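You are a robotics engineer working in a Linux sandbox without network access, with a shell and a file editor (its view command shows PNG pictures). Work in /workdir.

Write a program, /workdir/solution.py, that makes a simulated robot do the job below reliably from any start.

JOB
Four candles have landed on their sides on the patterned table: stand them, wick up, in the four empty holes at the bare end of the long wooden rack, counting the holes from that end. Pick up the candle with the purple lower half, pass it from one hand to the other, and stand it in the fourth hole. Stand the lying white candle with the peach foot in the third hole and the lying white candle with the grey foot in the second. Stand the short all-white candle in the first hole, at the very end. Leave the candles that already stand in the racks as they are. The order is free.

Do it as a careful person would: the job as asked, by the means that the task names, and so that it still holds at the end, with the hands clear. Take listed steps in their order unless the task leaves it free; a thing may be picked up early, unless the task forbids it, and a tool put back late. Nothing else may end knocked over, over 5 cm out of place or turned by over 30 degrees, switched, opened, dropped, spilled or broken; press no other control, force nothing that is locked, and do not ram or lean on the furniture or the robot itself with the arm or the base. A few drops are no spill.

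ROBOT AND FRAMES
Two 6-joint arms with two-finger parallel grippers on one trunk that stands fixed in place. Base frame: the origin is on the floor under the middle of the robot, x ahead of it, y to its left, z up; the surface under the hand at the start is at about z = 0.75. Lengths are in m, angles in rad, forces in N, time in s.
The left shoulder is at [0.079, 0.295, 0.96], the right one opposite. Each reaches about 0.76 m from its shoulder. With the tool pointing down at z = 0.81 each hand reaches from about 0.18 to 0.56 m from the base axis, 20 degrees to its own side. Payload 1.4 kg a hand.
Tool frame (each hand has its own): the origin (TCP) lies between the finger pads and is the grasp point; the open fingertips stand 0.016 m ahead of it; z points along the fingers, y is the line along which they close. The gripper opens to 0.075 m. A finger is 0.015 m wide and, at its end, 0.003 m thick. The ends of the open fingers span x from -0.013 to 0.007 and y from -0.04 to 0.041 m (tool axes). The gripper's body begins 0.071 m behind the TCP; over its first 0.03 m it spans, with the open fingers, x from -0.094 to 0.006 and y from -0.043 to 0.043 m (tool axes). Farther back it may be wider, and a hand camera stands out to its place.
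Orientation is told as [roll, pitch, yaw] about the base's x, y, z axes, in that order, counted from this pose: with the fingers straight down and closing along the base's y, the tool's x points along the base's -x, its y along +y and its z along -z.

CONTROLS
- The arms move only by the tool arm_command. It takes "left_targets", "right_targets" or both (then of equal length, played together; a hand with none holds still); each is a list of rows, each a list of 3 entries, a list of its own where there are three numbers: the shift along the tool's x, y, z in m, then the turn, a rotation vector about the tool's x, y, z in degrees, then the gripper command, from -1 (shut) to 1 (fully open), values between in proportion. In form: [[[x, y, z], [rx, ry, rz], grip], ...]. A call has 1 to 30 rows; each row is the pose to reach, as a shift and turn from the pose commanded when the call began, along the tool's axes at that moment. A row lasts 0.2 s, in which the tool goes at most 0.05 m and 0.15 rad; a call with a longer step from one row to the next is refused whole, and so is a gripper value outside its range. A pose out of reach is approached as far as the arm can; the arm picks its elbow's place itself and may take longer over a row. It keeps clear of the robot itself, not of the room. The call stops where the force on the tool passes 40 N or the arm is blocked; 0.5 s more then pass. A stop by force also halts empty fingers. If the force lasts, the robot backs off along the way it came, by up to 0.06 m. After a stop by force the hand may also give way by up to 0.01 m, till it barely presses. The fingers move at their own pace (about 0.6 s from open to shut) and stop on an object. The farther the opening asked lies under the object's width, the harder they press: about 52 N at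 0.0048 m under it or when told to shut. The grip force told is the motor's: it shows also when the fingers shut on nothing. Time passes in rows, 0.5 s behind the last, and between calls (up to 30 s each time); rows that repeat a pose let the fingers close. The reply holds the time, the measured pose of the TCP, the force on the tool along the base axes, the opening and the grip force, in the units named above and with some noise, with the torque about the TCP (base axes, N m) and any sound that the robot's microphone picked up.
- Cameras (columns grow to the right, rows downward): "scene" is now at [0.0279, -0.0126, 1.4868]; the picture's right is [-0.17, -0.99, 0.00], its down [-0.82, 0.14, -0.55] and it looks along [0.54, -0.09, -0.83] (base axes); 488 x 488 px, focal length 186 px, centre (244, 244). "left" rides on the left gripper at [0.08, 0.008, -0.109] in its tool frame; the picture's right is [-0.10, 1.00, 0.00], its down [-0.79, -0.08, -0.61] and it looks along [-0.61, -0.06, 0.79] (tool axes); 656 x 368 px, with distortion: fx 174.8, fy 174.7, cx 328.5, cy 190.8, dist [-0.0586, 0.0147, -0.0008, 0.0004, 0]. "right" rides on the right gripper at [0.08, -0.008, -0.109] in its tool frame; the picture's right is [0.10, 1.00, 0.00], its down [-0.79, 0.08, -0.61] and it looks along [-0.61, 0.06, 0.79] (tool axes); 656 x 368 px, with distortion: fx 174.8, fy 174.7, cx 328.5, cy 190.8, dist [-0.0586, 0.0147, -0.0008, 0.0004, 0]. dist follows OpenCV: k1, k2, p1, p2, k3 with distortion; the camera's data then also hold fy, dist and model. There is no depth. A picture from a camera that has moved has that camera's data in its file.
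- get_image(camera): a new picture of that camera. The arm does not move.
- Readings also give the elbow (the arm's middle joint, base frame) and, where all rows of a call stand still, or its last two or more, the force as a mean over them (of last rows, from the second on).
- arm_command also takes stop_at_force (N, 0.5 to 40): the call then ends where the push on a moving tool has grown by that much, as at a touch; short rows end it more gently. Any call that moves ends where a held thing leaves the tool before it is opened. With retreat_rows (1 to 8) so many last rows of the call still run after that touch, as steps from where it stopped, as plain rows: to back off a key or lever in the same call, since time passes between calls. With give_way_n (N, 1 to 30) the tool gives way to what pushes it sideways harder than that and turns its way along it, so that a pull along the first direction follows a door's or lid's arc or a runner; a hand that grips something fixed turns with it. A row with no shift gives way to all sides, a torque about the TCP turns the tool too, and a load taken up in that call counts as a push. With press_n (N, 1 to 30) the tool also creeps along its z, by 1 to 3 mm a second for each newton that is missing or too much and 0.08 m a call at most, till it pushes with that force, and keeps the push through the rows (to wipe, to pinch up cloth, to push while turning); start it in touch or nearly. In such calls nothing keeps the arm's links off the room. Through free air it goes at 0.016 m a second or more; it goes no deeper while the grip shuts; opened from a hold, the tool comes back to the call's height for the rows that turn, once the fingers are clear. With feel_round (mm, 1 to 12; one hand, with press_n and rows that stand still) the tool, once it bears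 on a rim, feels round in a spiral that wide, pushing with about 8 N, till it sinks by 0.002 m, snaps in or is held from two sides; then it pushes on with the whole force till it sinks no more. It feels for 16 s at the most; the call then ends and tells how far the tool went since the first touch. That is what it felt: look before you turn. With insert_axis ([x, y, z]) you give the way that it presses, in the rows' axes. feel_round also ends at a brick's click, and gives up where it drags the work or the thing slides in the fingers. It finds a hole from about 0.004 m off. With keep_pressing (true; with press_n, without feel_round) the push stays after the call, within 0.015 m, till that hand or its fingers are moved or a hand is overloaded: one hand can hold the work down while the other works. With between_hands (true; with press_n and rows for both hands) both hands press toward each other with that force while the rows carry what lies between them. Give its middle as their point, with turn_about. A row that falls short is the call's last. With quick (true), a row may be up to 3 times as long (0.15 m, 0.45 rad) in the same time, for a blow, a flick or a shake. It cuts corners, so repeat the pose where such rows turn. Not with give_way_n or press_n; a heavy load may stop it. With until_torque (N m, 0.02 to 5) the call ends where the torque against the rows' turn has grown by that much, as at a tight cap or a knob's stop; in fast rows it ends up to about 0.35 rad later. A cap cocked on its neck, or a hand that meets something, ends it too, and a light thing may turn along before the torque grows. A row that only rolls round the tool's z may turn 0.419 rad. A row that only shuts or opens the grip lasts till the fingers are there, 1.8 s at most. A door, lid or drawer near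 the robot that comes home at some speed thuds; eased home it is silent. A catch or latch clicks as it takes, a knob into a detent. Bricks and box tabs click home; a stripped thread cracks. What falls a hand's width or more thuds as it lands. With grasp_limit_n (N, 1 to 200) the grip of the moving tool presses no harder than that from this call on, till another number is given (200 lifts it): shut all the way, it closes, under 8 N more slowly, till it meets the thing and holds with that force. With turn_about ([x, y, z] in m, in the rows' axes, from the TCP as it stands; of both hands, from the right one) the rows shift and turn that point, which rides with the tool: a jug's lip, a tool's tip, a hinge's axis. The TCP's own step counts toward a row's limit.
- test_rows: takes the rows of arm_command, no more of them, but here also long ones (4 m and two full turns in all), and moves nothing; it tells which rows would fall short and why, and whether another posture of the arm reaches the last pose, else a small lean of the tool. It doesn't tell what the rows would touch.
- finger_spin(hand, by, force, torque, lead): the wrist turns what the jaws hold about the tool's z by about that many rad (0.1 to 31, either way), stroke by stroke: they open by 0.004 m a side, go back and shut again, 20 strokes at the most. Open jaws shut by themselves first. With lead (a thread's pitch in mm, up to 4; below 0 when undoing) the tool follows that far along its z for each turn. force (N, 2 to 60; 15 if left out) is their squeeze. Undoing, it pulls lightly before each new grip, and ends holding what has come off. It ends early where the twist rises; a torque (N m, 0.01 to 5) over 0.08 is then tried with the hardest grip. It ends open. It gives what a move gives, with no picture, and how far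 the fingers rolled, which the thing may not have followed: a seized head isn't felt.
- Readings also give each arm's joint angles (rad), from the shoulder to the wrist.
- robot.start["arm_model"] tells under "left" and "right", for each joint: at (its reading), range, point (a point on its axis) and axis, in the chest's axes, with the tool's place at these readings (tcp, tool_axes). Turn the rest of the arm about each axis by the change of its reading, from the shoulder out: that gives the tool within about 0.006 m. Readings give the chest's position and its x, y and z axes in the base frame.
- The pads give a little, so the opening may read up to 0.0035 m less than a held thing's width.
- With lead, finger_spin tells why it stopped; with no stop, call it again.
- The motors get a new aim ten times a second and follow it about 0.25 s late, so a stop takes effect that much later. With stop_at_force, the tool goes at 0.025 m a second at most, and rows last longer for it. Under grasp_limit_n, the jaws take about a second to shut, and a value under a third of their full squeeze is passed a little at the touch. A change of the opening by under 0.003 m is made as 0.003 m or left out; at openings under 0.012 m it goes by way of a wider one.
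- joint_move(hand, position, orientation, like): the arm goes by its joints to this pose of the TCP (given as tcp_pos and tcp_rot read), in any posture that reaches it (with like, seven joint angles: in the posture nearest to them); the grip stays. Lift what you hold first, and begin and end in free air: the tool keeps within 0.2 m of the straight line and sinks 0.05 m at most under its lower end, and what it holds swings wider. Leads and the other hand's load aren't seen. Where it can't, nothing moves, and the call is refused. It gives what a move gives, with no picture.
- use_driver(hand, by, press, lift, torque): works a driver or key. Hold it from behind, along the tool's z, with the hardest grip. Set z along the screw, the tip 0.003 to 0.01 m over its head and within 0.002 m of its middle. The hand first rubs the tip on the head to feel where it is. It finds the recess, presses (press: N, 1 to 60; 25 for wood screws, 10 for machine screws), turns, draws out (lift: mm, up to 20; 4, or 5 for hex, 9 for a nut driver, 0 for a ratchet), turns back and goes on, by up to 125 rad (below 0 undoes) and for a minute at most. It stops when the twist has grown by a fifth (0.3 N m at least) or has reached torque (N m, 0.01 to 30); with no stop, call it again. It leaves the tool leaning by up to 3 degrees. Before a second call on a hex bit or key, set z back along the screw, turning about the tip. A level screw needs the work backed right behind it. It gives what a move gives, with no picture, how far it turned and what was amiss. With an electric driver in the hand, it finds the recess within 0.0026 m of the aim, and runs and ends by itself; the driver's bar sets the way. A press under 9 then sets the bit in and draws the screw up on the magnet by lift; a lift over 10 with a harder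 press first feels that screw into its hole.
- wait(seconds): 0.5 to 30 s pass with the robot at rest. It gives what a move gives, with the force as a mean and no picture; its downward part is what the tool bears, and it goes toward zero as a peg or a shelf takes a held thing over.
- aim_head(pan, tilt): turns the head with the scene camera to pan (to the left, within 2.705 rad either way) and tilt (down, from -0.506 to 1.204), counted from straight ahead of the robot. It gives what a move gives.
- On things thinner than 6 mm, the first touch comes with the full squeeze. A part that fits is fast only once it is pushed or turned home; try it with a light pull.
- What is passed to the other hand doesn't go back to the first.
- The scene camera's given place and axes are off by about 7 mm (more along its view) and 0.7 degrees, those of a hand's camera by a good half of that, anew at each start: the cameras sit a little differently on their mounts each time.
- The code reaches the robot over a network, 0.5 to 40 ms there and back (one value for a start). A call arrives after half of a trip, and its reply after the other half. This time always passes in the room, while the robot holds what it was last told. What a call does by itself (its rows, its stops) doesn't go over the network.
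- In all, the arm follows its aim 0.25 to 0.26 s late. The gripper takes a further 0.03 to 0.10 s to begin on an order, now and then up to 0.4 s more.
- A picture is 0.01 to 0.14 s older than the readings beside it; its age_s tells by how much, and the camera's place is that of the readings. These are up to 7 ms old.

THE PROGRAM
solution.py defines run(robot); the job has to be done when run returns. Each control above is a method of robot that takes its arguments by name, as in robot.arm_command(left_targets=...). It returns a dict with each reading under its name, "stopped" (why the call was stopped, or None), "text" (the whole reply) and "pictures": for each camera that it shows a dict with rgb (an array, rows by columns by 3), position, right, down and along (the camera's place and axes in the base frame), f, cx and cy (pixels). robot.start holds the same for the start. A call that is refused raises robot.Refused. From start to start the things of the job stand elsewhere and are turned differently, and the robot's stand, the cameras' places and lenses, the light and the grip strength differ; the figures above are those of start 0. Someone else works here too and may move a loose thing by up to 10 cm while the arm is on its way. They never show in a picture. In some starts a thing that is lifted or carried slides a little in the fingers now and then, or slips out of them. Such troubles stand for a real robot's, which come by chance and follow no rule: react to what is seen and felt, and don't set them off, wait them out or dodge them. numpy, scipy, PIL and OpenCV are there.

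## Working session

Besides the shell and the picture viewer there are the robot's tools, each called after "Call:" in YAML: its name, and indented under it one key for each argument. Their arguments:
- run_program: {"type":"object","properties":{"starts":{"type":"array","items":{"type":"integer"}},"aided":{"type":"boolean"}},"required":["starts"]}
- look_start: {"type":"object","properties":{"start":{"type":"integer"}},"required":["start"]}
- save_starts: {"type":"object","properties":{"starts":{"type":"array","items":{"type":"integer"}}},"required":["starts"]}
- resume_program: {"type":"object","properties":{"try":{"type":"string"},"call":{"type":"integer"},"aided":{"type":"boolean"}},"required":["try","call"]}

Start 0 reads:
time_s: 0.0
left_tcp_pos: [0.3759, 0.1977, 0.9635]
left_tcp_rot: [-0.007, 0.0, -0.001]
left_contact_force: [0.2, 0.2, -0.5]
left_ft_torque: [0.02, 0.0, 0.01]
left_grip_width: 0.0751
left_finger_force: 0.1
left_joint angles: [0.274, 0.394, 0.0, 1.415, 1.33, 1.564, 0.272]
left_elbow: [0.1769, 0.2671, 1.2041]
right_tcp_pos: [0.2806, -0.441, 0.9858]
right_tcp_rot: [-0.004, 0.0, -0.004]
right_contact_force: [0.1, 0.0, 0.3]
right_ft_torque: [0.01, 0.01, 0.0]
right_grip_width: 0.0751
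right_finger_force: 0.1
right_joint angles: [-0.489, 0.103, 0.0, 1.693, 1.342, 1.573, -0.487]
right_elbow: [0.1019, -0.322, 1.2231]
chest position: [-0.0001, -0.0001, 0.96]
chest axes: [[1.0, 0.0, 0.0], [0.0, 1.0, 0.0], [0.0, 0.0, 1.0]]
head pan, tilt: [-0.169, 0.988]
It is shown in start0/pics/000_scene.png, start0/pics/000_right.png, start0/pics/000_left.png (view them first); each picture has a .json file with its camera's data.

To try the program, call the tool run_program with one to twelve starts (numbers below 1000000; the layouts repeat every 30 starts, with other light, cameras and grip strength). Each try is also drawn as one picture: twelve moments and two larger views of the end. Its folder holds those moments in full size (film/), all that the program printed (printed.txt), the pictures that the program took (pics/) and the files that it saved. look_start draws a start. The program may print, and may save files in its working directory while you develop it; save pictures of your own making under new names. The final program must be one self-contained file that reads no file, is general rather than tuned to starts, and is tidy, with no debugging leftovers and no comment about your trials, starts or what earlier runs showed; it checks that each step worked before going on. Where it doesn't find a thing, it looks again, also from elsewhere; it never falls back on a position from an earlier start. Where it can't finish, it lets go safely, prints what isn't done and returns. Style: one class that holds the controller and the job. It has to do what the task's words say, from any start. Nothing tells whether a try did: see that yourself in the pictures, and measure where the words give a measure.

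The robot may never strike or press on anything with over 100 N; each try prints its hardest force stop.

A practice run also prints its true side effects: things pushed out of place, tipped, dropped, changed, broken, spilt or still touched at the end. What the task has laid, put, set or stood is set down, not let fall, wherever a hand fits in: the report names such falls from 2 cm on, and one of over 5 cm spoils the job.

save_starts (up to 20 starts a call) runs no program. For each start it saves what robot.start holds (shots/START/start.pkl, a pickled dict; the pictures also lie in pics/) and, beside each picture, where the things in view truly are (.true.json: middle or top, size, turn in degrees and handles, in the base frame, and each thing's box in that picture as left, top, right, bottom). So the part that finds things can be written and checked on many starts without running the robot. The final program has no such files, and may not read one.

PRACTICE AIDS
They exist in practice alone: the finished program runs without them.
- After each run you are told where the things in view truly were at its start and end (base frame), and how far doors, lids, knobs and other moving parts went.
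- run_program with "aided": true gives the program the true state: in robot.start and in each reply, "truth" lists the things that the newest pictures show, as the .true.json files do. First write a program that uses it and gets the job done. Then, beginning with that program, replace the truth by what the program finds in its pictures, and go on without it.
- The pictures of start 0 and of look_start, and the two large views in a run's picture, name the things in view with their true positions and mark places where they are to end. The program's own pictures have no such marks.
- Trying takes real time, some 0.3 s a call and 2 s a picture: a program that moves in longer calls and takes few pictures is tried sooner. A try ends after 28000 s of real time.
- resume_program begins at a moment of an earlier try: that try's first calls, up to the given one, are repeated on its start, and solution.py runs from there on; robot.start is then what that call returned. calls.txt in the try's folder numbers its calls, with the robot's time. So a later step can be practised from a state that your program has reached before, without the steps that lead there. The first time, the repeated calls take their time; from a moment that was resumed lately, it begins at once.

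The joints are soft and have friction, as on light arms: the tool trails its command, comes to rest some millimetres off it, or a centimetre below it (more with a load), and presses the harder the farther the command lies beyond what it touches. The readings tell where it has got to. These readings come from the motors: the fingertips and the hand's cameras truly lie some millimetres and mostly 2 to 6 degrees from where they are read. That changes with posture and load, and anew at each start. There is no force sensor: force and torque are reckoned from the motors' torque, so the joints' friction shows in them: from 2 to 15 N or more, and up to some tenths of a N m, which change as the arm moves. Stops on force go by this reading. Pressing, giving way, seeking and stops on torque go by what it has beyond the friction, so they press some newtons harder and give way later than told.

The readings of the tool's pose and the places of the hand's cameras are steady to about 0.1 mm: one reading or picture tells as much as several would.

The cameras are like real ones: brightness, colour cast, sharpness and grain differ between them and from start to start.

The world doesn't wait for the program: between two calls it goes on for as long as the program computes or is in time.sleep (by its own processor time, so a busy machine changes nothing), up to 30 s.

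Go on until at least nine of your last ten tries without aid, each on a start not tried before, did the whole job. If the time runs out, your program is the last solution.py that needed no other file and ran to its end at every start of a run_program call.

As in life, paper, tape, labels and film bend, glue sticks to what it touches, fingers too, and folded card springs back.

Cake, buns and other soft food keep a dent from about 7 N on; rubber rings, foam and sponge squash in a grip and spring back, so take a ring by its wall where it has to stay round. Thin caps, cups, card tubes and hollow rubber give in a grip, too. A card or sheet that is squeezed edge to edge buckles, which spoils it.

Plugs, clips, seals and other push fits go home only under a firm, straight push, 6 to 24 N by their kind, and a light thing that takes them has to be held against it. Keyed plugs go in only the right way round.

```bash
cd /workdir; ls -laR . | head -60; for f in start0/pics/*.json; do echo $f; cat $f; echo; done; nproc; free -g; python3 -c "import cv2, scipy, numpy; print(cv2.__version__, scipy.__version__, numpy.__version__)"; pip list 2>/dev/null
```

```text
.:
total 16
drwxr-xr-x  4 agent agent 4096 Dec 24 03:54 .
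drwxr-xr-x 22 root  root  4096 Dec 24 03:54 ..
drwxr-xr-x  2 agent agent 4096 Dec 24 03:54 pics
drwxr-xr-x  3 agent agent 4096 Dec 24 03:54 start0

./pics:
total 8
drwxr-xr-x 2 agent agent 4096 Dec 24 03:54 .
drwxr-xr-x 4 agent agent 4096 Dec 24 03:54 ..

./start0:
total 12
drwxr-xr-x 3 agent agent 4096 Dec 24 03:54 .
drwxr-xr-x 4 agent agent 4096 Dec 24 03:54 ..
drwxr-xr-x 2 agent agent 4096 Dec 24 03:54 pics

./start0/pics:
total 1180
drwxr-xr-x 2 agent agent   4096 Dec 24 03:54 .
drwxr-xr-x 3 agent agent   4096 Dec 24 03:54 ..
-rw-r--r-- 1 agent agent    279 Jan  1  1970 000_left.json
-rw-r--r-- 1 agent agent 394425 Jan  1  1970 000_left.png
-rw-r--r-- 1 agent agent    277 Jan  1  1970 000_right.json
-rw-r--r-- 1 agent agent 415473 Jan  1  1970 000_right.png
-rw-r--r-- 1 agent agent    200 Jan  1  1970 000_scene.json
-rw-r--r-- 1 agent agent 369384 Jan  1  1970 000_scene.png
start0/pics/000_left.json
{"position": [0.2953, 0.2062, 1.0735], "right": [0.0992, 0.9951, -0.0062], "down": [0.7877, -0.0746, 0.6114], "along": [0.6079, -0.0655, -0.7912], "f": 174.8, "cx": 328.5, "cy": 190.8, "fy": 174.7, "dist": [-0.0586, 0.0147, -0.0008, 0.0004, 0], "model": "radial", "age_s": 0.098}
start0/pics/000_right.json
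{"position": [0.2001, -0.4474, 1.095], "right": [-0.0942, 0.9955, -0.0025], "down": [0.7876, 0.0761, 0.6116], "along": [0.609, 0.0556, -0.7912], "f": 174.8, "cx": 328.5, "cy": 190.8, "fy": 174.7, "dist": [-0.0586, 0.0147, -0.0008, 0.0004, 0], "model": "radial", "age_s": 0.094}
start0/pics/000_scene.json
{"position": [0.0279, -0.0126, 1.4868], "right": [-0.1678, -0.9858, 0.0], "down": [-0.8229, 0.1401, -0.5506], "along": [0.5428, -0.0924, -0.8348], "f": 185.8, "cx": 244.0, "cy": 244.0, "age_s": 0.086}
2
               total        used        free      shared  buff/cache   available
Mem:               3           0           3           0           0           3
Swap:              0           0           0
4.12.0 1.16.1 2.3.5
```

View /workdir/start0/pics/000_scene.png

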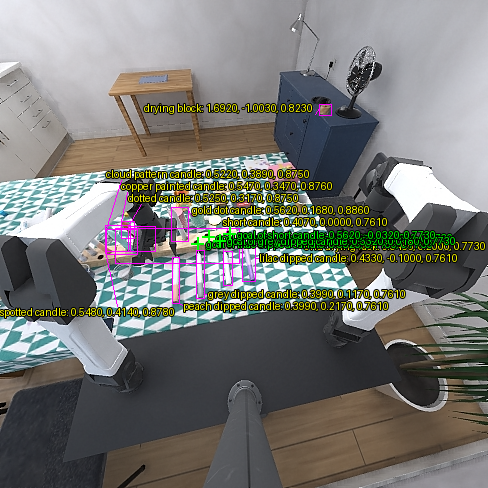

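View /workdir/start0/pics/000_right.png

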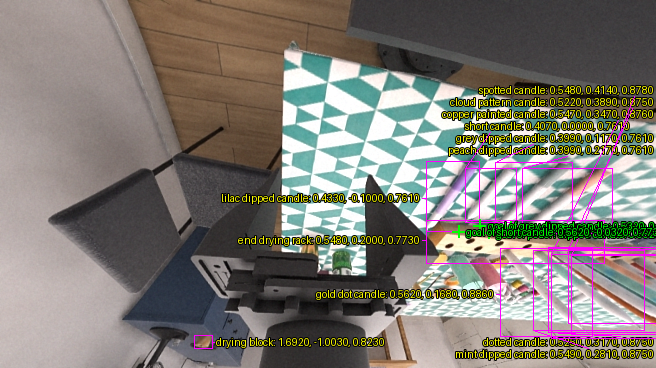

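View /workdir/start0/pics/000_left.png

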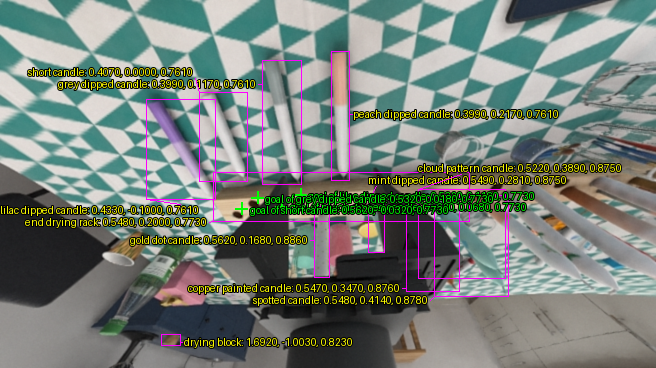

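Call:
save_starts:
  starts: [0,1,2,3,4,5,6,7,8,9,10,11,12,13,14,15,16,17,18,19]

```text
shots/0: start.pkl, pics/000_scene.true.json, pics/000_right.true.json, pics/000_left.true.json
shots/1: start.pkl, pics/000_scene.true.json, pics/000_right.true.json, pics/000_left.true.json
shots/2: start.pkl, pics/000_scene.true.json, pics/000_right.true.json, pics/000_left.true.json
shots/3: start.pkl, pics/000_scene.true.json, pics/000_right.true.json, pics/000_left.true.json
shots/4: start.pkl, pics/000_scene.true.json, pics/000_right.true.json, pics/000_left.true.json
shots/5: start.pkl, pics/000_scene.true.json, pics/000_right.true.json, pics/000_left.true.json
shots/6: start.pkl, pics/000_scene.true.json, pics/000_right.true.json, pics/000_left.true.json
shots/7: start.pkl, pics/000_scene.true.json, pics/000_right.true.json, pics/000_left.true.json
shots/8: start.pkl, pics/000_scene.true.json, pics/000_right.true.json, pics/000_left.true.json
shots/9: start.pkl, pics/000_scene.true.json, pics/000_right.true.json, pics/000_left.true.json
shots/10: start.pkl, pics/000_scene.true.json, pics/000_right.true.json, pics/000_left.true.json
shots/11: start.pkl, pics/000_scene.true.json, pics/000_right.true.json, pics/000_left.true.json
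shots/12: start.pkl, pics/000_scene.true.json, pics/000_right.true.json, pics/000_left.true.json
shots/13: start.pkl, pics/000_scene.true.json, pics/000_right.true.json, pics/000_left.true.json
shots/14: start.pkl, pics/000_scene.true.json, pics/000_right.true.json, pics/000_left.true.json
shots/15: start.pkl, pics/000_scene.true.json, pics/000_right.true.json, pics/000_left.true.json
shots/16: start.pkl, pics/000_scene.true.json, pics/000_right.true.json, pics/000_left.true.json
shots/17: start.pkl, pics/000_scene.true.json, pics/000_right.true.json, pics/000_left.true.json
shots/18: start.pkl, pics/000_scene.true.json, pics/000_right.true.json, pics/000_left.true.json
shots/19: start.pkl, pics/000_scene.true.json, pics/000_right.true.json, pics/000_left.true.json
```

```bash
cd /workdir; ls -la shots/0 shots/0/pics; cat shots/0/pics/000_scene.true.json; echo; cat shots/0/pics/000_left.true.json; python3 -c "
import pickle
d=pickle.load(open('shots/0/start.pkl','rb'))
for k,v in d.items():
    if k=='pictures':
        for c,p in v.items(): print(c,{a:(b if a!='rgb' else (b.shape,b.dtype)) for a,b in p.items()})
    else: print(k,repr(v))
"
```

```text
shots/0:
total 2132
drwxr-xr-x  3 agent agent    4096 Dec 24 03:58 .
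drwxr-xr-x 22 agent agent    4096 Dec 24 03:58 ..
drwxr-xr-x  2 agent agent    4096 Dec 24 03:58 pics
-rw-r--r--  1 agent agent 2167842 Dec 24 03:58 start.pkl

shots/0/pics:
total 1164
drwxr-xr-x 2 agent agent   4096 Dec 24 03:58 .
drwxr-xr-x 3 agent agent   4096 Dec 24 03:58 ..
-rw-r--r-- 1 agent agent    279 Jan  1  1970 000_left.json
-rw-r--r-- 1 agent agent 373783 Jan  1  1970 000_left.png
-rw-r--r-- 1 agent agent   2525 Jan  1  1970 000_left.true.json
-rw-r--r-- 1 agent agent    277 Jan  1  1970 000_right.json
-rw-r--r-- 1 agent agent 412048 Jan  1  1970 000_right.png
-rw-r--r-- 1 agent agent   2558 Jan  1  1970 000_right.true.json
-rw-r--r-- 1 agent agent    200 Jan  1  1970 000_scene.json
-rw-r--r-- 1 agent agent 368139 Jan  1  1970 000_scene.png
-rw-r--r-- 1 agent agent   2529 Jan  1  1970 000_scene.true.json
{"time_s": 0.0, "things": [{"name": "lilac dipped candle", "centre": [0.433, -0.1, 0.761], "size": [0.022, 0.022, 0.227], "yaw": 90.0, "tilt": 90, "foot_top_z": [0.75, 0.772], "box": [242, 238, 255, 281]}, {"name": "third free rack hole", "top": [0.532, 0.118, 0.773], "size": [0.024, 0.024], "yaw": 90.0}, {"name": "drying block", "centre": [1.692, -1.003, 0.823], "size": [0.08, 0.08, 0.047], "yaw": 11.0, "tilt": 0, "foot_top_z": [0.8, 0.847], "box": [319, 104, 331, 115]}, {"name": "peach dipped candle", "centre": [0.399, 0.217, 0.761], "size": [0.022, 0.022, 0.225], "yaw": 90.0, "tilt": 90, "foot_top_z": [0.748, 0.774], "box": [172, 257, 179, 303]}, {"name": "fourth free rack hole", "top": [0.562, 0.068, 0.773], "size": [0.024, 0.024], "yaw": 90.0}, {"name": "grey dipped candle", "centre": [0.399, 0.117, 0.761], "size": [0.022, 0.022, 0.225], "yaw": 90.0, "tilt": 90, "foot_top_z": [0.748, 0.774], "box": [196, 250, 204, 298]}, {"name": "fifth free rack hole",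 "top": [0.532, 0.018, 0.773], "size": [0.024, 0.024], "yaw": 90.0}, {"name": "short candle", "centre": [0.407, 0.0, 0.761], "size": [0.022, 0.022, 0.173], "yaw": 90.0, "tilt": 90, "foot_top_z": [0.748, 0.774], "box": [223, 251, 232, 285]}, {"name": "last free rack hole", "top": [0.562, -0.032, 0.773], "size": [0.024, 0.024], "yaw": 90.0}, {"name": "gold dot candle", "centre": [0.562, 0.168, 0.886], "size": [0.022, 0.022, 0.227], "yaw": -150.0, "tilt": 0, "foot_top_z": [0.773, 1.0], "box": [171, 207, 188, 241]}, {"name": "dotted candle", "centre": [0.525, 0.317, 0.875], "size": [0.022, 0.022, 0.212], "yaw": 159.0, "tilt": 6, "foot_top_z": [0.768, 0.981], "box": [128, 226, 155, 251]}, {"name": "mint dipped candle", "centre": [0.549, 0.281, 0.875], "size": [0.022, 0.022, 0.212], "yaw": 161.0, "tilt": 3, "foot_top_z": [0.768, 0.981]}, {"name": "copper painted candle", "centre": [0.547, 0.347, 0.876], "size": [0.022, 0.022, 0.214], "yaw": 160.0, "tilt": 3, "foot_top_z": [0.768, 0.983], "box": [121, 221, 134, 238]}, {"name": "end drying rack", "centre": [0.548, 0.2, 0.773], "size": [0.542, 0.07, 0.047], "yaw": 90.0, "tilt": 0, "foot_top_z": [0.75, 0.797], "box": [115, 228, 239, 263]}, {"name": "cloud pattern candle", "centre": [0.522, 0.389, 0.875], "size": [0.022, 0.022, 0.213], "yaw": 157.0, "tilt": 7, "foot_top_z": [0.768, 0.982], "box": [106, 229, 137, 254]}, {"name": "spotted candle", "centre": [0.548, 0.414, 0.878], "size": [0.022, 0.022, 0.219], "yaw": 159.0, "tilt": 1, "foot_top_z": [0.769, 0.988], "box": [105, 225, 130, 251]}]}
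{"time_s": 0.0, "things": [{"name": "lilac dipped candle", "centre": [0.433, -0.1, 0.761], "size": [0.022, 0.022, 0.227], "yaw": 90.0, "tilt": 90, "foot_top_z": [0.75, 0.772], "box": [146, 99, 215, 199]}, {"name": "third free rack hole", "top": [0.532, 0.118, 0.773], "size": [0.024, 0.024], "yaw": 90.0}, {"name": "drying block", "centre": [1.692, -1.003, 0.823], "size": [0.08, 0.08, 0.047], "yaw": 11.0, "tilt": 0, "foot_top_z": [0.8, 0.847], "box": [161, 334, 180, 345]}, {"name": "peach dipped candle", "centre": [0.399, 0.217, 0.761], "size": [0.022, 0.022, 0.225], "yaw": 90.0, "tilt": 90, "foot_top_z": [0.748, 0.774], "box": [331, 51, 349, 180]}, {"name": "fourth free rack hole", "top": [0.562, 0.068, 0.773], "size": [0.024, 0.024], "yaw": 90.0}, {"name": "grey dipped candle", "centre": [0.399, 0.117, 0.761], "size": [0.022, 0.022, 0.225], "yaw": 90.0, "tilt": 90, "foot_top_z": [0.748, 0.774], "box": [262, 60, 301, 184]}, {"name": "fifth free rack hole", "top": [0.532, 0.018, 0.773], "size": [0.024, 0.024], "yaw": 90.0}, {"name": "short candle", "centre": [0.407, 0.0, 0.761], "size": [0.022, 0.022, 0.173], "yaw": 90.0, "tilt": 90, "foot_top_z": [0.748, 0.774], "box": [199, 92, 247, 181]}, {"name": "last free rack hole", "top": [0.562, -0.032, 0.773], "size": [0.024, 0.024], "yaw": 90.0}, {"name": "gold dot candle", "centre": [0.562, 0.168, 0.886], "size": [0.022, 0.022, 0.227], "yaw": -150.0, "tilt": 0, "foot_top_z": [0.773, 1.0], "box": [314, 206, 329, 277]}, {"name": "dotted candle", "centre": [0.525, 0.317, 0.875], "size": [0.022, 0.022, 0.212], "yaw": 159.0, "tilt": 6, "foot_top_z": [0.768, 0.981]}, {"name": "mint dipped candle", "centre": [0.549, 0.281, 0.875], "size": [0.022, 0.022, 0.212], "yaw": 161.0, "tilt": 3, "foot_top_z": [0.768, 0.981], "box": [368, 200, 384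, 252]}, {"name": "copper painted candle", "centre": [0.547, 0.347, 0.876], "size": [0.022, 0.022, 0.214], "yaw": 160.0, "tilt": 3, "foot_top_z": [0.768, 0.983], "box": [406, 197, 459, 291]}, {"name": "end drying rack", "centre": [0.548, 0.2, 0.773], "size": [0.542, 0.07, 0.047], "yaw": 90.0, "tilt": 0, "foot_top_z": [0.75, 0.797], "box": [213, 172, 469, 221]}, {"name": "cloud pattern candle", "centre": [0.522, 0.389, 0.875], "size": [0.022, 0.022, 0.213], "yaw": 157.0, "tilt": 7, "foot_top_z": [0.768, 0.982], "box": [418, 189, 505, 278]}, {"name": "spotted candle", "centre": [0.548, 0.414, 0.878], "size": [0.022, 0.022, 0.219], "yaw": 159.0, "tilt": 1, "foot_top_z": [0.769, 0.988], "box": [434, 195, 508, 296]}]}stopped None
text 'time_s: 0.0\nleft_tcp_pos: [0.3759, 0.1977, 0.9635]\nleft_tcp_rot: [-0.007, 0.0, -0.001]\nleft_contact_force: [0.2, 0.2, -0.5]\nleft_ft_torque: [0.02, 0.0, 0.01]\nleft_grip_width: 0.0751\nleft_finger_force: 0.1\nleft_joint angles: [0.274, 0.394, 0.0, 1.415, 1.33, 1.564, 0.272]\nleft_elbow: [0.1769, 0.2671, 1.2041]\nright_tcp_pos: [0.2806, -0.441, 0.9858]\nright_tcp_rot: [-0.004, 0.0, -0.004]\nright_contact_force: [0.1, 0.0, 0.3]\nright_ft_torque: [0.01, 0.01, 0.0]\nright_grip_width: 0.0751\nright_finger_force: 0.1\nright_joint angles: [-0.489, 0.103, 0.0, 1.693, 1.342, 1.573, -0.487]\nright_elbow: [0.1019, -0.322, 1.2231]\nchest position: [-0.0001, -0.0001, 0.96]\nchest axes: [[1.0, 0.0, 0.0], [0.0, 1.0, 0.0], [0.0, 0.0, 1.0]]\nhead pan, tilt: [-0.169, 0.988]'
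time_s 0.0
left_tcp_pos [0.3759, 0.1977, 0.9635]
left_tcp_rot [-0.007, 0.0, -0.001]
left_contact_force [0.2, 0.2, -0.5]
left_ft_torque [0.02, 0.0, 0.01]
left_grip_width 0.0751
left_finger_force 0.1
left_joint angles [0.274, 0.394, 0.0, 1.415, 1.33, 1.564, 0.272]
left_elbow [0.1769, 0.2671, 1.2041]
right_tcp_pos [0.2806, -0.441, 0.9858]
right_tcp_rot [-0.004, 0.0, -0.004]
right_contact_force [0.1, 0.0, 0.3]
right_ft_torque [0.01, 0.01, 0.0]
right_grip_width 0.0751
right_finger_force 0.1
right_joint angles [-0.489, 0.103, 0.0, 1.693, 1.342, 1.573, -0.487]
right_elbow [0.1019, -0.322, 1.2231]
chest position [-0.0001, -0.0001, 0.96]
chest axes [[1.0, 0.0, 0.0], [0.0, 1.0, 0.0], [0.0, 0.0, 1.0]]
head pan, tilt [-0.169, 0.988]
scene {'position': array([ 0.0279, -0.0126,  1.4868]), 'right': array([-0.1678, -0.9858,  0.    ]), 'down': array([-0.8229,  0.1401, -0.5506]), 'along': array([ 0.5428, -0.0924, -0.8348]), 'f': 185.8, 'cx': 244.0, 'cy': 244.0, 'age_s': 0.086, 'rgb': ((488, 488, 3), dtype('uint8'))}
right {'position': array([ 0.2001, -0.4474,  1.095 ]), 'right': array([-0.0942,  0.9955, -0.0025]), 'down': array([0.7876, 0.0761, 0.6116]), 'along': array([ 0.609 ,  0.0556, -0.7912]), 'f': 174.8, 'cx': 328.5, 'cy': 190.8, 'fy': 174.7, 'dist': array([-0.0586,  0.0147, -0.0008,  0.0004,  0.    ]), 'model': 'radial', 'age_s': 0.094, 'rgb': ((368, 656, 3), dtype('uint8'))}
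left {'position': array([0.2953, 0.2062, 1.0735]), 'right': array([ 0.0992,  0.9951, -0.0062]), 'down': array([ 0.7877, -0.0746,  0.6114]), 'along': array([ 0.6079, -0.0655, -0.7912]), 'f': 174.8, 'cx': 328.5, 'cy': 190.8, 'fy': 174.7, 'dist': array([-0.0586,  0.0147, -0.0008,  0.0004,  0.    ]), 'model': 'radial', 'age_s': 0.098, 'rgb': ((368, 656, 3), dtype('uint8'))}
arm_model {'left': {'at': [0.27419, 0.39479, 0.0, 1.41511, 1.33064, 1.56451, 0.27279], 'range': [[-2.58309, 3.01942], [-1.53589, 2.05949], [0.0, 0.0], [0.03491, 3.05433], [-1.53589, 1.53589], [0.03491, 3.10669], [-2.05949, 2.05949]], 'point': [[0.06, 0.3, -0.0409], [0.0792, 0.2946, 0.0], [0.0792, 0.2946, 0.0], [0.177, 0.2671, 0.2437], [0.4198, 0.1988, 0.2439], [0.4579, 0.1881, 0.17], [0.4199, 0.1986, 0.1347]], 'axis': [[0.0, 0.0, -1.0], [0.2707, 0.9627, 0.0], [0.0, 0.0, 0.0], [0.2707, 0.9627, 0.0], [0.2707, 0.9627, 0.0], [0.9627, -0.2707, 0.001], [0.0007, 0.0064, 1.0]], 'slides': [False, False, False, False, False, False, False], 'tcp': [0.3758, 0.1978, 0.0037], 'tool_axes': [[-1.0, 0.0013, 0.0007], [0.0013, 1.0, -0.0064], [-0.0007, -0.0064, -1.0]]}, 'right': {'at': [-0.48904, 0.10385, 0.0, 1.69332, 1.34268, 1.57324, -0.48625], 'range': [[-2.58309, 3.01942], [-1.53589, 2.05949], [0.0, 0.0], [0.03491, 3.05433], [-1.53589, 1.53589], [0.03491, 3.10669], [-2.05949, 2.05949]], 'point': [[0.06, -0.3, -0.0409], [0.0777, -0.3094, 0.0], [0.0777, -0.3094, 0.0], [0.1018, -0.3222, 0.2626], [0.3245, -0.4407, 0.2661], [0.3595, -0.4593, 0.1921], [0.3246, -0.4409, 0.1568]], 'axis': [[0.0, 0.0, 1.0], [0.4697, 0.8828, 0.0], [0.0, 0.0, 0.0], [0.4697, 0.8828, 0.0], [0.4697, 0.8828, 0.0], [-0.8828, 0.4697, -0.0017], [0.0004, -0.003, -1.0]], 'slides': [False, False, False, False, False, False, False], 'tcp': [0.2806, -0.4412,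 0.0257], 'tool_axes': [[-1.0, 0.0028, -0.0004], [0.0028, 1.0, -0.003], [0.0004, -0.003, -1.0]]}}
```

```bash
cd /workdir; mkdir -p dev v; cat > dev/summ.py <<'E'
import json,glob,sys,pickle
import numpy as np
for s in range(30):
    try: d=pickle.load(open(f'shots/{s}/start.pkl','rb'))
    except: continue
    T={}
    for c in ['scene','left','right']:
        for t in json.load(open(f'shots/{s}/pics/000_{c}.true.json'))['things']: T[t['name']]=t
    print('---',s,'L',d['left_tcp_pos'],d['left_tcp_rot'],'R',d['right_tcp_pos'],d['right_tcp_rot'],d['chest position'],d['head pan, tilt'], d['pictures']['scene']['f'], d['pictures']['left']['f'])
    for n,t in sorted(T.items()):
        if any(k in n for k in ['lilac','peach','grey','short','rack','gold']):
            print('   ',n.ljust(24),t.get('centre',t.get('top')),t['size'],t['yaw'],t.get('tilt'),t.get('foot_top_z'))
    print('   others',[n for n in T if not any(k in n for k in ['lilac','peach','grey','short','rack','gold'])])
E
python3 dev/summ.py | head -150
python3 -c "
import cv2,numpy as np
ims=[cv2.resize(cv2.imread(f'shots/{s}/pics/000_scene.png')[130:380,40:400],None,fx=2,fy=2,interpolation=cv2.INTER_CUBIC) for s in range(6)]
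cv2.imwrite('v/a.png',np.vstack([np.hstack(ims[i*2:i*2+2]) for i in range(3)]))
cv2.imwrite('v/b.png',cv2.resize(cv2.imread('shots/0/pics/000_left.png'),None,fx=2.5,fy=2.5,interpolation=cv2.INTER_CUBIC))
"
```

```text
--- 0 L [0.3759, 0.1977, 0.9635] [-0.007, 0.0, -0.001] R [0.2806, -0.441, 0.9858] [-0.004, 0.0, -0.004] [-0.0001, -0.0001, 0.96] [-0.169, 0.988] 185.8 174.8
    end drying rack          [0.548, 0.2, 0.773] [0.542, 0.07, 0.047] 90.0 0 [0.75, 0.797]
    fifth free rack hole     [0.532, 0.018, 0.773] [0.024, 0.024] 90.0 None None
    fourth free rack hole    [0.562, 0.068, 0.773] [0.024, 0.024] 90.0 None None
    gold dot candle          [0.562, 0.168, 0.886] [0.022, 0.022, 0.227] -150.0 0 [0.773, 1.0]
    grey dipped candle       [0.399, 0.117, 0.761] [0.022, 0.022, 0.225] 90.0 90 [0.748, 0.774]
    last free rack hole      [0.562, -0.032, 0.773] [0.024, 0.024] 90.0 None None
    lilac dipped candle      [0.433, -0.1, 0.761] [0.022, 0.022, 0.227] 90.0 90 [0.75, 0.772]
    peach dipped candle      [0.399, 0.217, 0.761] [0.022, 0.022, 0.225] 90.0 90 [0.748, 0.774]
    short candle             [0.407, 0.0, 0.761] [0.022, 0.022, 0.173] 90.0 90 [0.748, 0.774]
    third free rack hole     [0.532, 0.118, 0.773] [0.024, 0.024] 90.0 None None
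   others ['drying block', 'dotted candle', 'mint dipped candle', 'copper painted candle', 'cloud pattern candle', 'spotted candle']
--- 1 L [0.3194, 0.2304, 0.9912] [0.01, 0.011, 0.0] R [0.3181, -0.1021, 0.9635] [-0.002, -0.007, 0.005] [0.0, 0.0001, 0.9601] [0.023, 1.028] 221.2 174.8
    end drying rack          [0.498, 0.2, 0.773] [0.542, 0.07, 0.047] 90.0 0 [0.75, 0.797]
    fifth free rack hole     [0.482, 0.019, 0.773] [0.024, 0.024] 90.0 None None
    fourth free rack hole    [0.512, 0.069, 0.773] [0.024, 0.024] 90.0 None None
    gold dot candle          [0.512, 0.169, 0.886] [0.022, 0.022, 0.227] -150.0 0 [0.773, 1.0]
    grey dipped candle       [0.349, 0.118, 0.761] [0.022, 0.022, 0.225] 90.0 90 [0.748, 0.774]
    last free rack hole      [0.512, -0.031, 0.773] [0.024, 0.024] 90.0 None None
    lilac dipped candle      [0.383, -0.1, 0.761] [0.022, 0.022, 0.227] 90.0 90 [0.75, 0.772]
    peach dipped candle      [0.348, 0.218, 0.761] [0.022, 0.022, 0.225] 90.0 90 [0.748, 0.774]
    short candle             [0.357, 0.0, 0.761] [0.022, 0.022, 0.173] 90.0 90 [0.748, 0.774]
    third free rack hole     [0.482, 0.119, 0.773] [0.024, 0.024] 90.0 None None
   others ['drying block', 'dotted candle', 'mint dipped candle', 'copper painted candle', 'cloud pattern candle', 'spotted candle']
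--- 2 L [0.2621, 0.0792, 0.9976] [0.0, -0.005, -0.002] R [0.2993, -0.1469, 0.9633] [0.01, -0.002, 0.0] [0.0001, 0.0001, 0.96] [-0.176, 1.011] 188.4 174.8
    end drying rack          [0.498, 0.1, 0.773] [0.542, 0.07, 0.047] 90.0 0 [0.75, 0.797]
    fifth free rack hole     [0.482, -0.082, 0.773] [0.024, 0.024] 90.0 None None
    fourth free rack hole    [0.512, -0.032, 0.773] [0.024, 0.024] 90.0 None None
    gold dot candle          [0.512, 0.068, 0.886] [0.022, 0.022, 0.227] -150.0 0 [0.773, 1.0]
    grey dipped candle       [0.349, 0.017, 0.761] [0.022, 0.022, 0.225] 90.0 90 [0.748, 0.774]
    last free rack hole      [0.512, -0.132, 0.773] [0.024, 0.024] 90.0 None None
    lilac dipped candle      [0.383, -0.2, 0.761] [0.022, 0.022, 0.227] 90.0 90 [0.75, 0.772]
    peach dipped candle      [0.349, 0.117, 0.761] [0.022, 0.022, 0.225] 90.0 90 [0.748, 0.774]
    short candle             [0.357, -0.1, 0.761] [0.022, 0.022, 0.173] 90.0 90 [0.748, 0.774]
    third free rack hole     [0.482, 0.018, 0.773] [0.024, 0.024] 90.0 None None
   others ['drying block', 'dotted candle', 'mint dipped candle', 'copper painted candle', 'cloud pattern candle', 'spotted candle']
--- 3 L [0.3235, 0.0869, 0.963] [0.007, -0.004, 0.002] R [0.2462, -0.4862, 0.9623] [-0.011, 0.002, -0.006] [-0.0001, -0.0, 0.9599] [-0.248, 1.185] 237.3 174.8
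    end drying rack          [0.548, 0.1, 0.773] [0.542, 0.07, 0.047] 90.0 0 [0.75, 0.797]
    fifth free rack hole     [0.532, -0.082, 0.773] [0.024, 0.024] 90.0 None None
    fourth free rack hole    [0.562, -0.032, 0.773] [0.024, 0.024] 90.0 None None
    gold dot candle          [0.562, 0.068, 0.886] [0.022, 0.022, 0.227] -150.0 0 [0.773, 1.0]
    grey dipped candle       [0.399, 0.017, 0.761] [0.022, 0.022, 0.225] 90.0 90 [0.748, 0.774]
    last free rack hole      [0.562, -0.132, 0.773] [0.024, 0.024] 90.0 None None
    lilac dipped candle      [0.433, -0.2, 0.761] [0.022, 0.022, 0.227] 90.0 90 [0.75, 0.772]
    peach dipped candle      [0.399, 0.117, 0.761] [0.022, 0.022, 0.225] 90.0 90 [0.748, 0.774]
    short candle             [0.407, -0.1, 0.761] [0.022, 0.022, 0.173] 90.0 90 [0.748, 0.774]
    third free rack hole     [0.532, 0.018, 0.773] [0.024, 0.024] 90.0 None None
   others ['drying block', 'dotted candle', 'mint dipped candle', 'copper painted candle', 'cloud pattern candle', 'plastic pot']
--- 4 L [0.3087, 0.1305, 0.9635] [0.005, -0.007, 0.0] R [0.2998, -0.1467, 0.9906] [0.007, -0.002, 0.0] [-0.0, 0.0001, 0.9598] [0.29, 1.061] 202.6 174.8
    end drying rack          [0.498, 0.15, 0.773] [0.542, 0.07, 0.047] 90.0 0 [0.75, 0.797]
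    fifth free rack hole     [0.482, -0.032, 0.773] [0.024, 0.024] 90.0 None None
    fourth free rack hole    [0.512, 0.018, 0.773] [0.024, 0.024] 90.0 None None
    gold dot candle          [0.512, 0.118, 0.886] [0.022, 0.022, 0.227] -150.0 0 [0.773, 1.0]
    grey dipped candle       [0.349, 0.067, 0.761] [0.022, 0.022, 0.225] 90.0 90 [0.748, 0.774]
    last free rack hole      [0.512, -0.082, 0.773] [0.024, 0.024] 90.0 None None
    lilac dipped candle      [0.383, -0.15, 0.761] [0.022, 0.022, 0.227] 90.0 90 [0.75, 0.772]
    peach dipped candle      [0.349, 0.167, 0.761] [0.022, 0.022, 0.225] 90.0 90 [0.748, 0.774]
    short candle             [0.357, -0.05, 0.761] [0.022, 0.022, 0.173] 90.0 90 [0.748, 0.774]
    third free rack hole     [0.482, 0.068, 0.773] [0.024, 0.024] 90.0 None None
   others ['drying block', 'mint dipped candle', 'dotted candle', 'copper painted candle', 'cloud pattern candle', 'spotted candle']
--- 5 L [0.3131, 0.1124, 0.9641] [-0.009, 0.0, -0.004] R [0.3425, -0.1947, 0.9633] [0.009, 0.0, -0.002] [0.0, -0.0001, 0.9599] [0.133, 1.201] 210.9 174.8
    end drying rack          [0.498, 0.1, 0.773] [0.542, 0.07, 0.047] 90.0 0 [0.75, 0.797]
    fifth free rack hole     [0.482, -0.082, 0.773] [0.024, 0.024] 90.0 None None
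    fourth free rack hole    [0.512, -0.032, 0.773] [0.024, 0.024] 90.0 None None
    gold dot candle          [0.512, 0.068, 0.886] [0.022, 0.022, 0.227] -150.0 0 [0.773, 1.0]
    grey dipped candle       [0.349, 0.017, 0.761] [0.022, 0.022, 0.225] 90.0 90 [0.748, 0.774]
    last free rack hole      [0.512, -0.132, 0.773] [0.024, 0.024] 90.0 None None
    lilac dipped candle      [0.383, -0.2, 0.761] [0.022, 0.022, 0.227] 90.0 90 [0.75, 0.772]
    peach dipped candle      [0.349, 0.117, 0.761] [0.022, 0.022, 0.225] 90.0 90 [0.748, 0.774]
    short candle             [0.357, -0.1, 0.761] [0.022, 0.022, 0.173] 90.0 90 [0.748, 0.774]
    third free rack hole     [0.482, 0.018, 0.773] [0.024, 0.024] 90.0 None None
   others ['drying block', 'dotted candle', 'mint dipped candle', 'copper painted candle', 'cloud pattern candle', 'spotted candle']
--- 6 L [0.3124, 0.1121, 0.986] [0.005, 0.016, 0.004] R [0.3129, -0.1195, 0.9637] [-0.002, -0.009, 0.004] [-0.0001, 0.0, 0.9599] [0.14, 0.981] 251.2 174.8
    end drying rack          [0.498, 0.15, 0.773] [0.542, 0.07, 0.047] 90.0 0 [0.75, 0.797]
    fifth free rack hole     [0.482, -0.031, 0.773] [0.024, 0.024] 90.0 None None
    fourth free rack hole    [0.512, 0.019, 0.773] [0.024, 0.024] 90.0 None None
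    gold dot candle          [0.512, 0.119, 0.886] [0.022, 0.022, 0.227] -150.0 0 [0.773, 1.0]
    grey dipped candle       [0.349, 0.068, 0.761] [0.022, 0.022, 0.225] 90.0 90 [0.748, 0.774]
    last free rack hole      [0.512, -0.081, 0.773] [0.024, 0.024] 90.0 None None
    lilac dipped candle      [0.383, -0.15, 0.761] [0.022, 0.022, 0.227] 90.0 90 [0.75, 0.772]
    peach dipped candle      [0.348, 0.168, 0.761] [0.022, 0.022, 0.225] 90.0 90 [0.748, 0.774]
    short candle             [0.357, -0.05, 0.761] [0.022, 0.022, 0.173] 90.0 90 [0.748, 0.774]
    third free rack hole     [0.482, 0.069, 0.773] [0.024, 0.024] 90.0 None None
   others ['drying block', 'mint dipped candle', 'dotted candle', 'copper painted candle', 'cloud pattern candle', 'spotted candle']
--- 7 L [0.3487, 0.1891, 0.9639] [0.004, -0.011, 0.0] R [0.3511, -0.1798, 0.9632] [0.007, 0.0, 0.0] [0.0002, -0.0001, 0.96] [0.103, 1.133] 244.0 174.8
    end drying rack          [0.498, 0.15, 0.773] [0.542, 0.07, 0.047] 90.0 0 [0.75, 0.797]
    fifth free rack hole     [0.482, -0.032, 0.773] [0.024, 0.024] 90.0 None None
    fourth free rack hole    [0.512, 0.018, 0.773] [0.024, 0.024] 90.0 None None
    gold dot candle          [0.512, 0.118, 0.886] [0.022, 0.022, 0.227] -150.0 0 [0.773, 1.0]
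    grey dipped candle       [0.349, 0.067, 0.761] [0.022, 0.022, 0.225] 90.0 90 [0.748, 0.774]
    last free rack hole      [0.512, -0.082, 0.773] [0.024, 0.024] 90.0 None None
    lilac dipped candle      [0.383, -0.15, 0.761] [0.022, 0.022, 0.227] 90.0 90 [0.75, 0.772]
    peach dipped candle      [0.349, 0.167, 0.761] [0.022, 0.022, 0.225] 90.0 90 [0.748, 0.774]
    short candle             [0.357, -0.05, 0.761] [0.022, 0.022, 0.173] 90.0 90 [0.748, 0.774]
    third free rack hole     [0.482, 0.068, 0.773] [0.024, 0.024] 90.0 None None
   others ['drying block', 'dotted candle', 'mint dipped candle', 'copper painted candle', 'cloud pattern candle', 'spotted candle']
--- 8 L [0.312, 0.1222, 0.9634] [0.003, -0.009, -0.002] R [0.2964, -0.1519, 1.0269] [0.007, -0.002, 0.004] [-0.0001, -0.0001, 0.96] [0.276, 1.18] 235.4 174.8
    end drying rack          [0.498, 0.15, 0.773] [0.542, 0.07, 0.047] 90.0 0 [0.75, 0.797]
    fifth free rack hole     [0.482, -0.032, 0.773] [0.024, 0.024] 90.0 None None
    fourth free rack hole    [0.512, 0.018, 0.773] [0.024, 0.024] 90.0 None None
    gold dot candle          [0.512, 0.118, 0.886] [0.022, 0.022, 0.227] -150.0 0 [0.773, 1.0]
    grey dipped candle       [0.349, 0.067, 0.761] [0.022, 0.022, 0.225] 90.0 90 [0.748, 0.774]
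    last free rack hole      [0.512, -0.082, 0.773] [0.024, 0.024] 90.0 None None
    lilac dipped candle      [0.383, -0.15, 0.761] [0.022, 0.022, 0.227] 90.0 90 [0.75, 0.772]
    peach dipped candle      [0.349, 0.167, 0.761] [0.022, 0.022, 0.225] 90.0 90 [0.748, 0.774]
    short candle             [0.357, -0.05, 0.761] [0.022, 0.022, 0.173] 90.0 90 [0.748, 0.774]
    third free rack hole     [0.482, 0.068, 0.773] [0.024, 0.024] 90.0 None None
   others ['drying block', 'mint dipped candle', 'dotted candle', 'copper painted candle', 'cloud pattern candle', 'spotted candle']
--- 9 L [0.3081, 0.1278, 0.9636] [-0.005, 0.0, 0.0] R [0.3153, -0.1123, 0.9638] [0.0, -0.009, 0.002] [-0.0, 0.0, 0.9599] [0.124, 1.004] 200.5 174.8
    end drying rack          [0.498, 0.15, 0.773] [0.542, 0.07, 0.047] 90.0 0 [0.75, 0.797]
    fifth free rack hole     [0.482, -0.031, 0.773] [0.024, 0.024] 90.0 None None
    fourth free rack hole    [0.512, 0.019, 0.773] [0.024, 0.024] 90.0 None None
    gold dot candle          [0.512, 0.119, 0.886] [0.022, 0.022, 0.227] -150.0 0 [0.773, 1.0]
    grey dipped candle       [0.349, 0.068, 0.761] [0.022, 0.022, 0.225] 90.0 90 [0.748, 0.774]
    last free rack hole      [0.512, -0.081, 0.773] [0.024, 0.024] 90.0 None None
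    lilac dipped candle      [0.383, -0.15, 0.761] [0.022, 0.022, 0.227] 90.0 90 [0.75, 0.772]
    peach dipped candle      [0.348, 0.168, 0.761] [0.022, 0.022, 0.225] 90.0 90 [0.748, 0.774]
    short candle             [0.357, -0.05, 0.761] [0.022, 0.022, 0.173] 90.0 90 [0.748, 0.774]
    third free rack hole     [0.482, 0.069, 0.773] [0.024, 0.024] 90.0 None None
   others ['drying block', 'mint dipped candle', 'dotted candle', 'copper painted candle', 'cloud pattern candle', 'spotted candle']
--- 10 L [0.2568, 0.0926, 1.0131] [0.002, -0.002, -0.002] R [0.3017, -0.1426, 0.9637] [0.012, -0.004, 0.002] [0.0001, 0.0, 0.9598] [-0.068, 1.098] 190.3 174.8
    end drying rack          [0.548, 0.1, 0.773] [0.542, 0.07, 0.047] 90.0 0 [0.75, 0.797]
    fifth free rack hole     [0.532, -0.082, 0.773] [0.024, 0.024] 90.0 None None
    fourth free rack hole    [0.562, -0.032, 0.773] [0.024, 0.024] 90.0 None None
    gold dot candle          [0.562, 0.068, 0.886] [0.022, 0.022, 0.227] -150.0 0 [0.773, 1.0]
    grey dipped candle       [0.399, 0.017, 0.761] [0.022, 0.022, 0.225] 90.0 90 [0.748, 0.774]
    last free rack hole      [0.562, -0.132, 0.773] [0.024, 0.024] 90.0 None None
    lilac dipped candle      [0.433, -0.2, 0.761] [0.022, 0.022, 0.227] 90.0 90 [0.75, 0.772]
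    peach dipped candle      [0.399, 0.117, 0.761] [0.022, 0.022, 0.225] 90.0 90 [0.748, 0.774]
    short candle             [0.407, -0.1, 0.761] [0.022, 0.022, 0.173] 90.0 90 [0.748, 0.774]
    third free rack hole     [0.532, 0.018, 0.773] [0.024, 0.024] 90.0 None None
   others ['drying block', 'dotted candle', 'mint dipped candle', 'copper painted candle', 'cloud pattern candle', 'plastic pot']
--- 11 L [0.3, 0.1456, 1.0005] [-0.005, 0.002, 0.0] R [0.2614, -0.4608, 0.994] [-0.014, 0.001, -0.003] [0.0, -0.0002, 0.96] [-0.105, 0.991] 188.3 174.8
    end drying rack          [0.498, 0.15, 0.773] [0.542, 0.07, 0.047] 90.0 0 [0.75, 0.797]
    fifth free rack hole     [0.482, -0.032, 0.773] [0.024, 0.024] 90.0 None None
    fourth free rack hole    [0.512, 0.018, 0.773] [0.024, 0.024] 90.0 None None
    gold dot candle          [0.512, 0.118, 0.886] [0.022, 0.022, 0.227] -150.0 0 [0.773, 1.0]
    grey dipped candle       [0.349, 0.067, 0.761] [0.022, 0.022, 0.225] 90.0 90 [0.748, 0.774]
    last free rack hole      [0.512, -0.082, 0.773] [0.024, 0.024] 90.0 None None
    lilac dipped candle      [0.383, -0.15, 0.761] [0.022, 0.022, 0.227] 90.0 90 [0.75, 0.772]
    peach dipped candle      [0.349, 0.167, 0.761] [0.022, 0.022, 0.225] 90.0 90 [0.748, 0.774]
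    short candle             [0.357, -0.05, 0.761] [0.022, 0.022, 0.173] 90.0 90 [0.748, 0.774]
    third free rack hole     [0.482, 0.068, 0.773] [0.024, 0.024] 90.0 None None
   others ['drying block', 'dotted candle', 'mint dipped candle', 'copper painted candle', 'cloud pattern candle', 'spotted candle']
--- 12 L [0.2656, 0.0618, 0.9886] [-0.012, 0.0, -0.004] R [0.3039, -0.1395, 0.9635] [0.007, -0.002, -0.002] [0.0001, -0.0, 0.9602] [0.059, 1.161] 241.3 174.8
    end drying rack          [0.498, 0.1, 0.773] [0.542, 0.07, 0.047] 90.0 0 [0.75, 0.797]
    fifth free rack hole     [0.482, -0.082, 0.773] [0.024, 0.024] 90.0 None None
    fourth free rack hole    [0.512, -0.032, 0.773] [0.024, 0.024] 90.0 None None
    gold dot candle          [0.512, 0.068, 0.886] [0.022, 0.022, 0.227] -150.0 0 [0.773, 1.0]
    grey dipped candle       [0.349, 0.017, 0.761] [0.022, 0.022, 0.225] 90.0 90 [0.748, 0.774]
```

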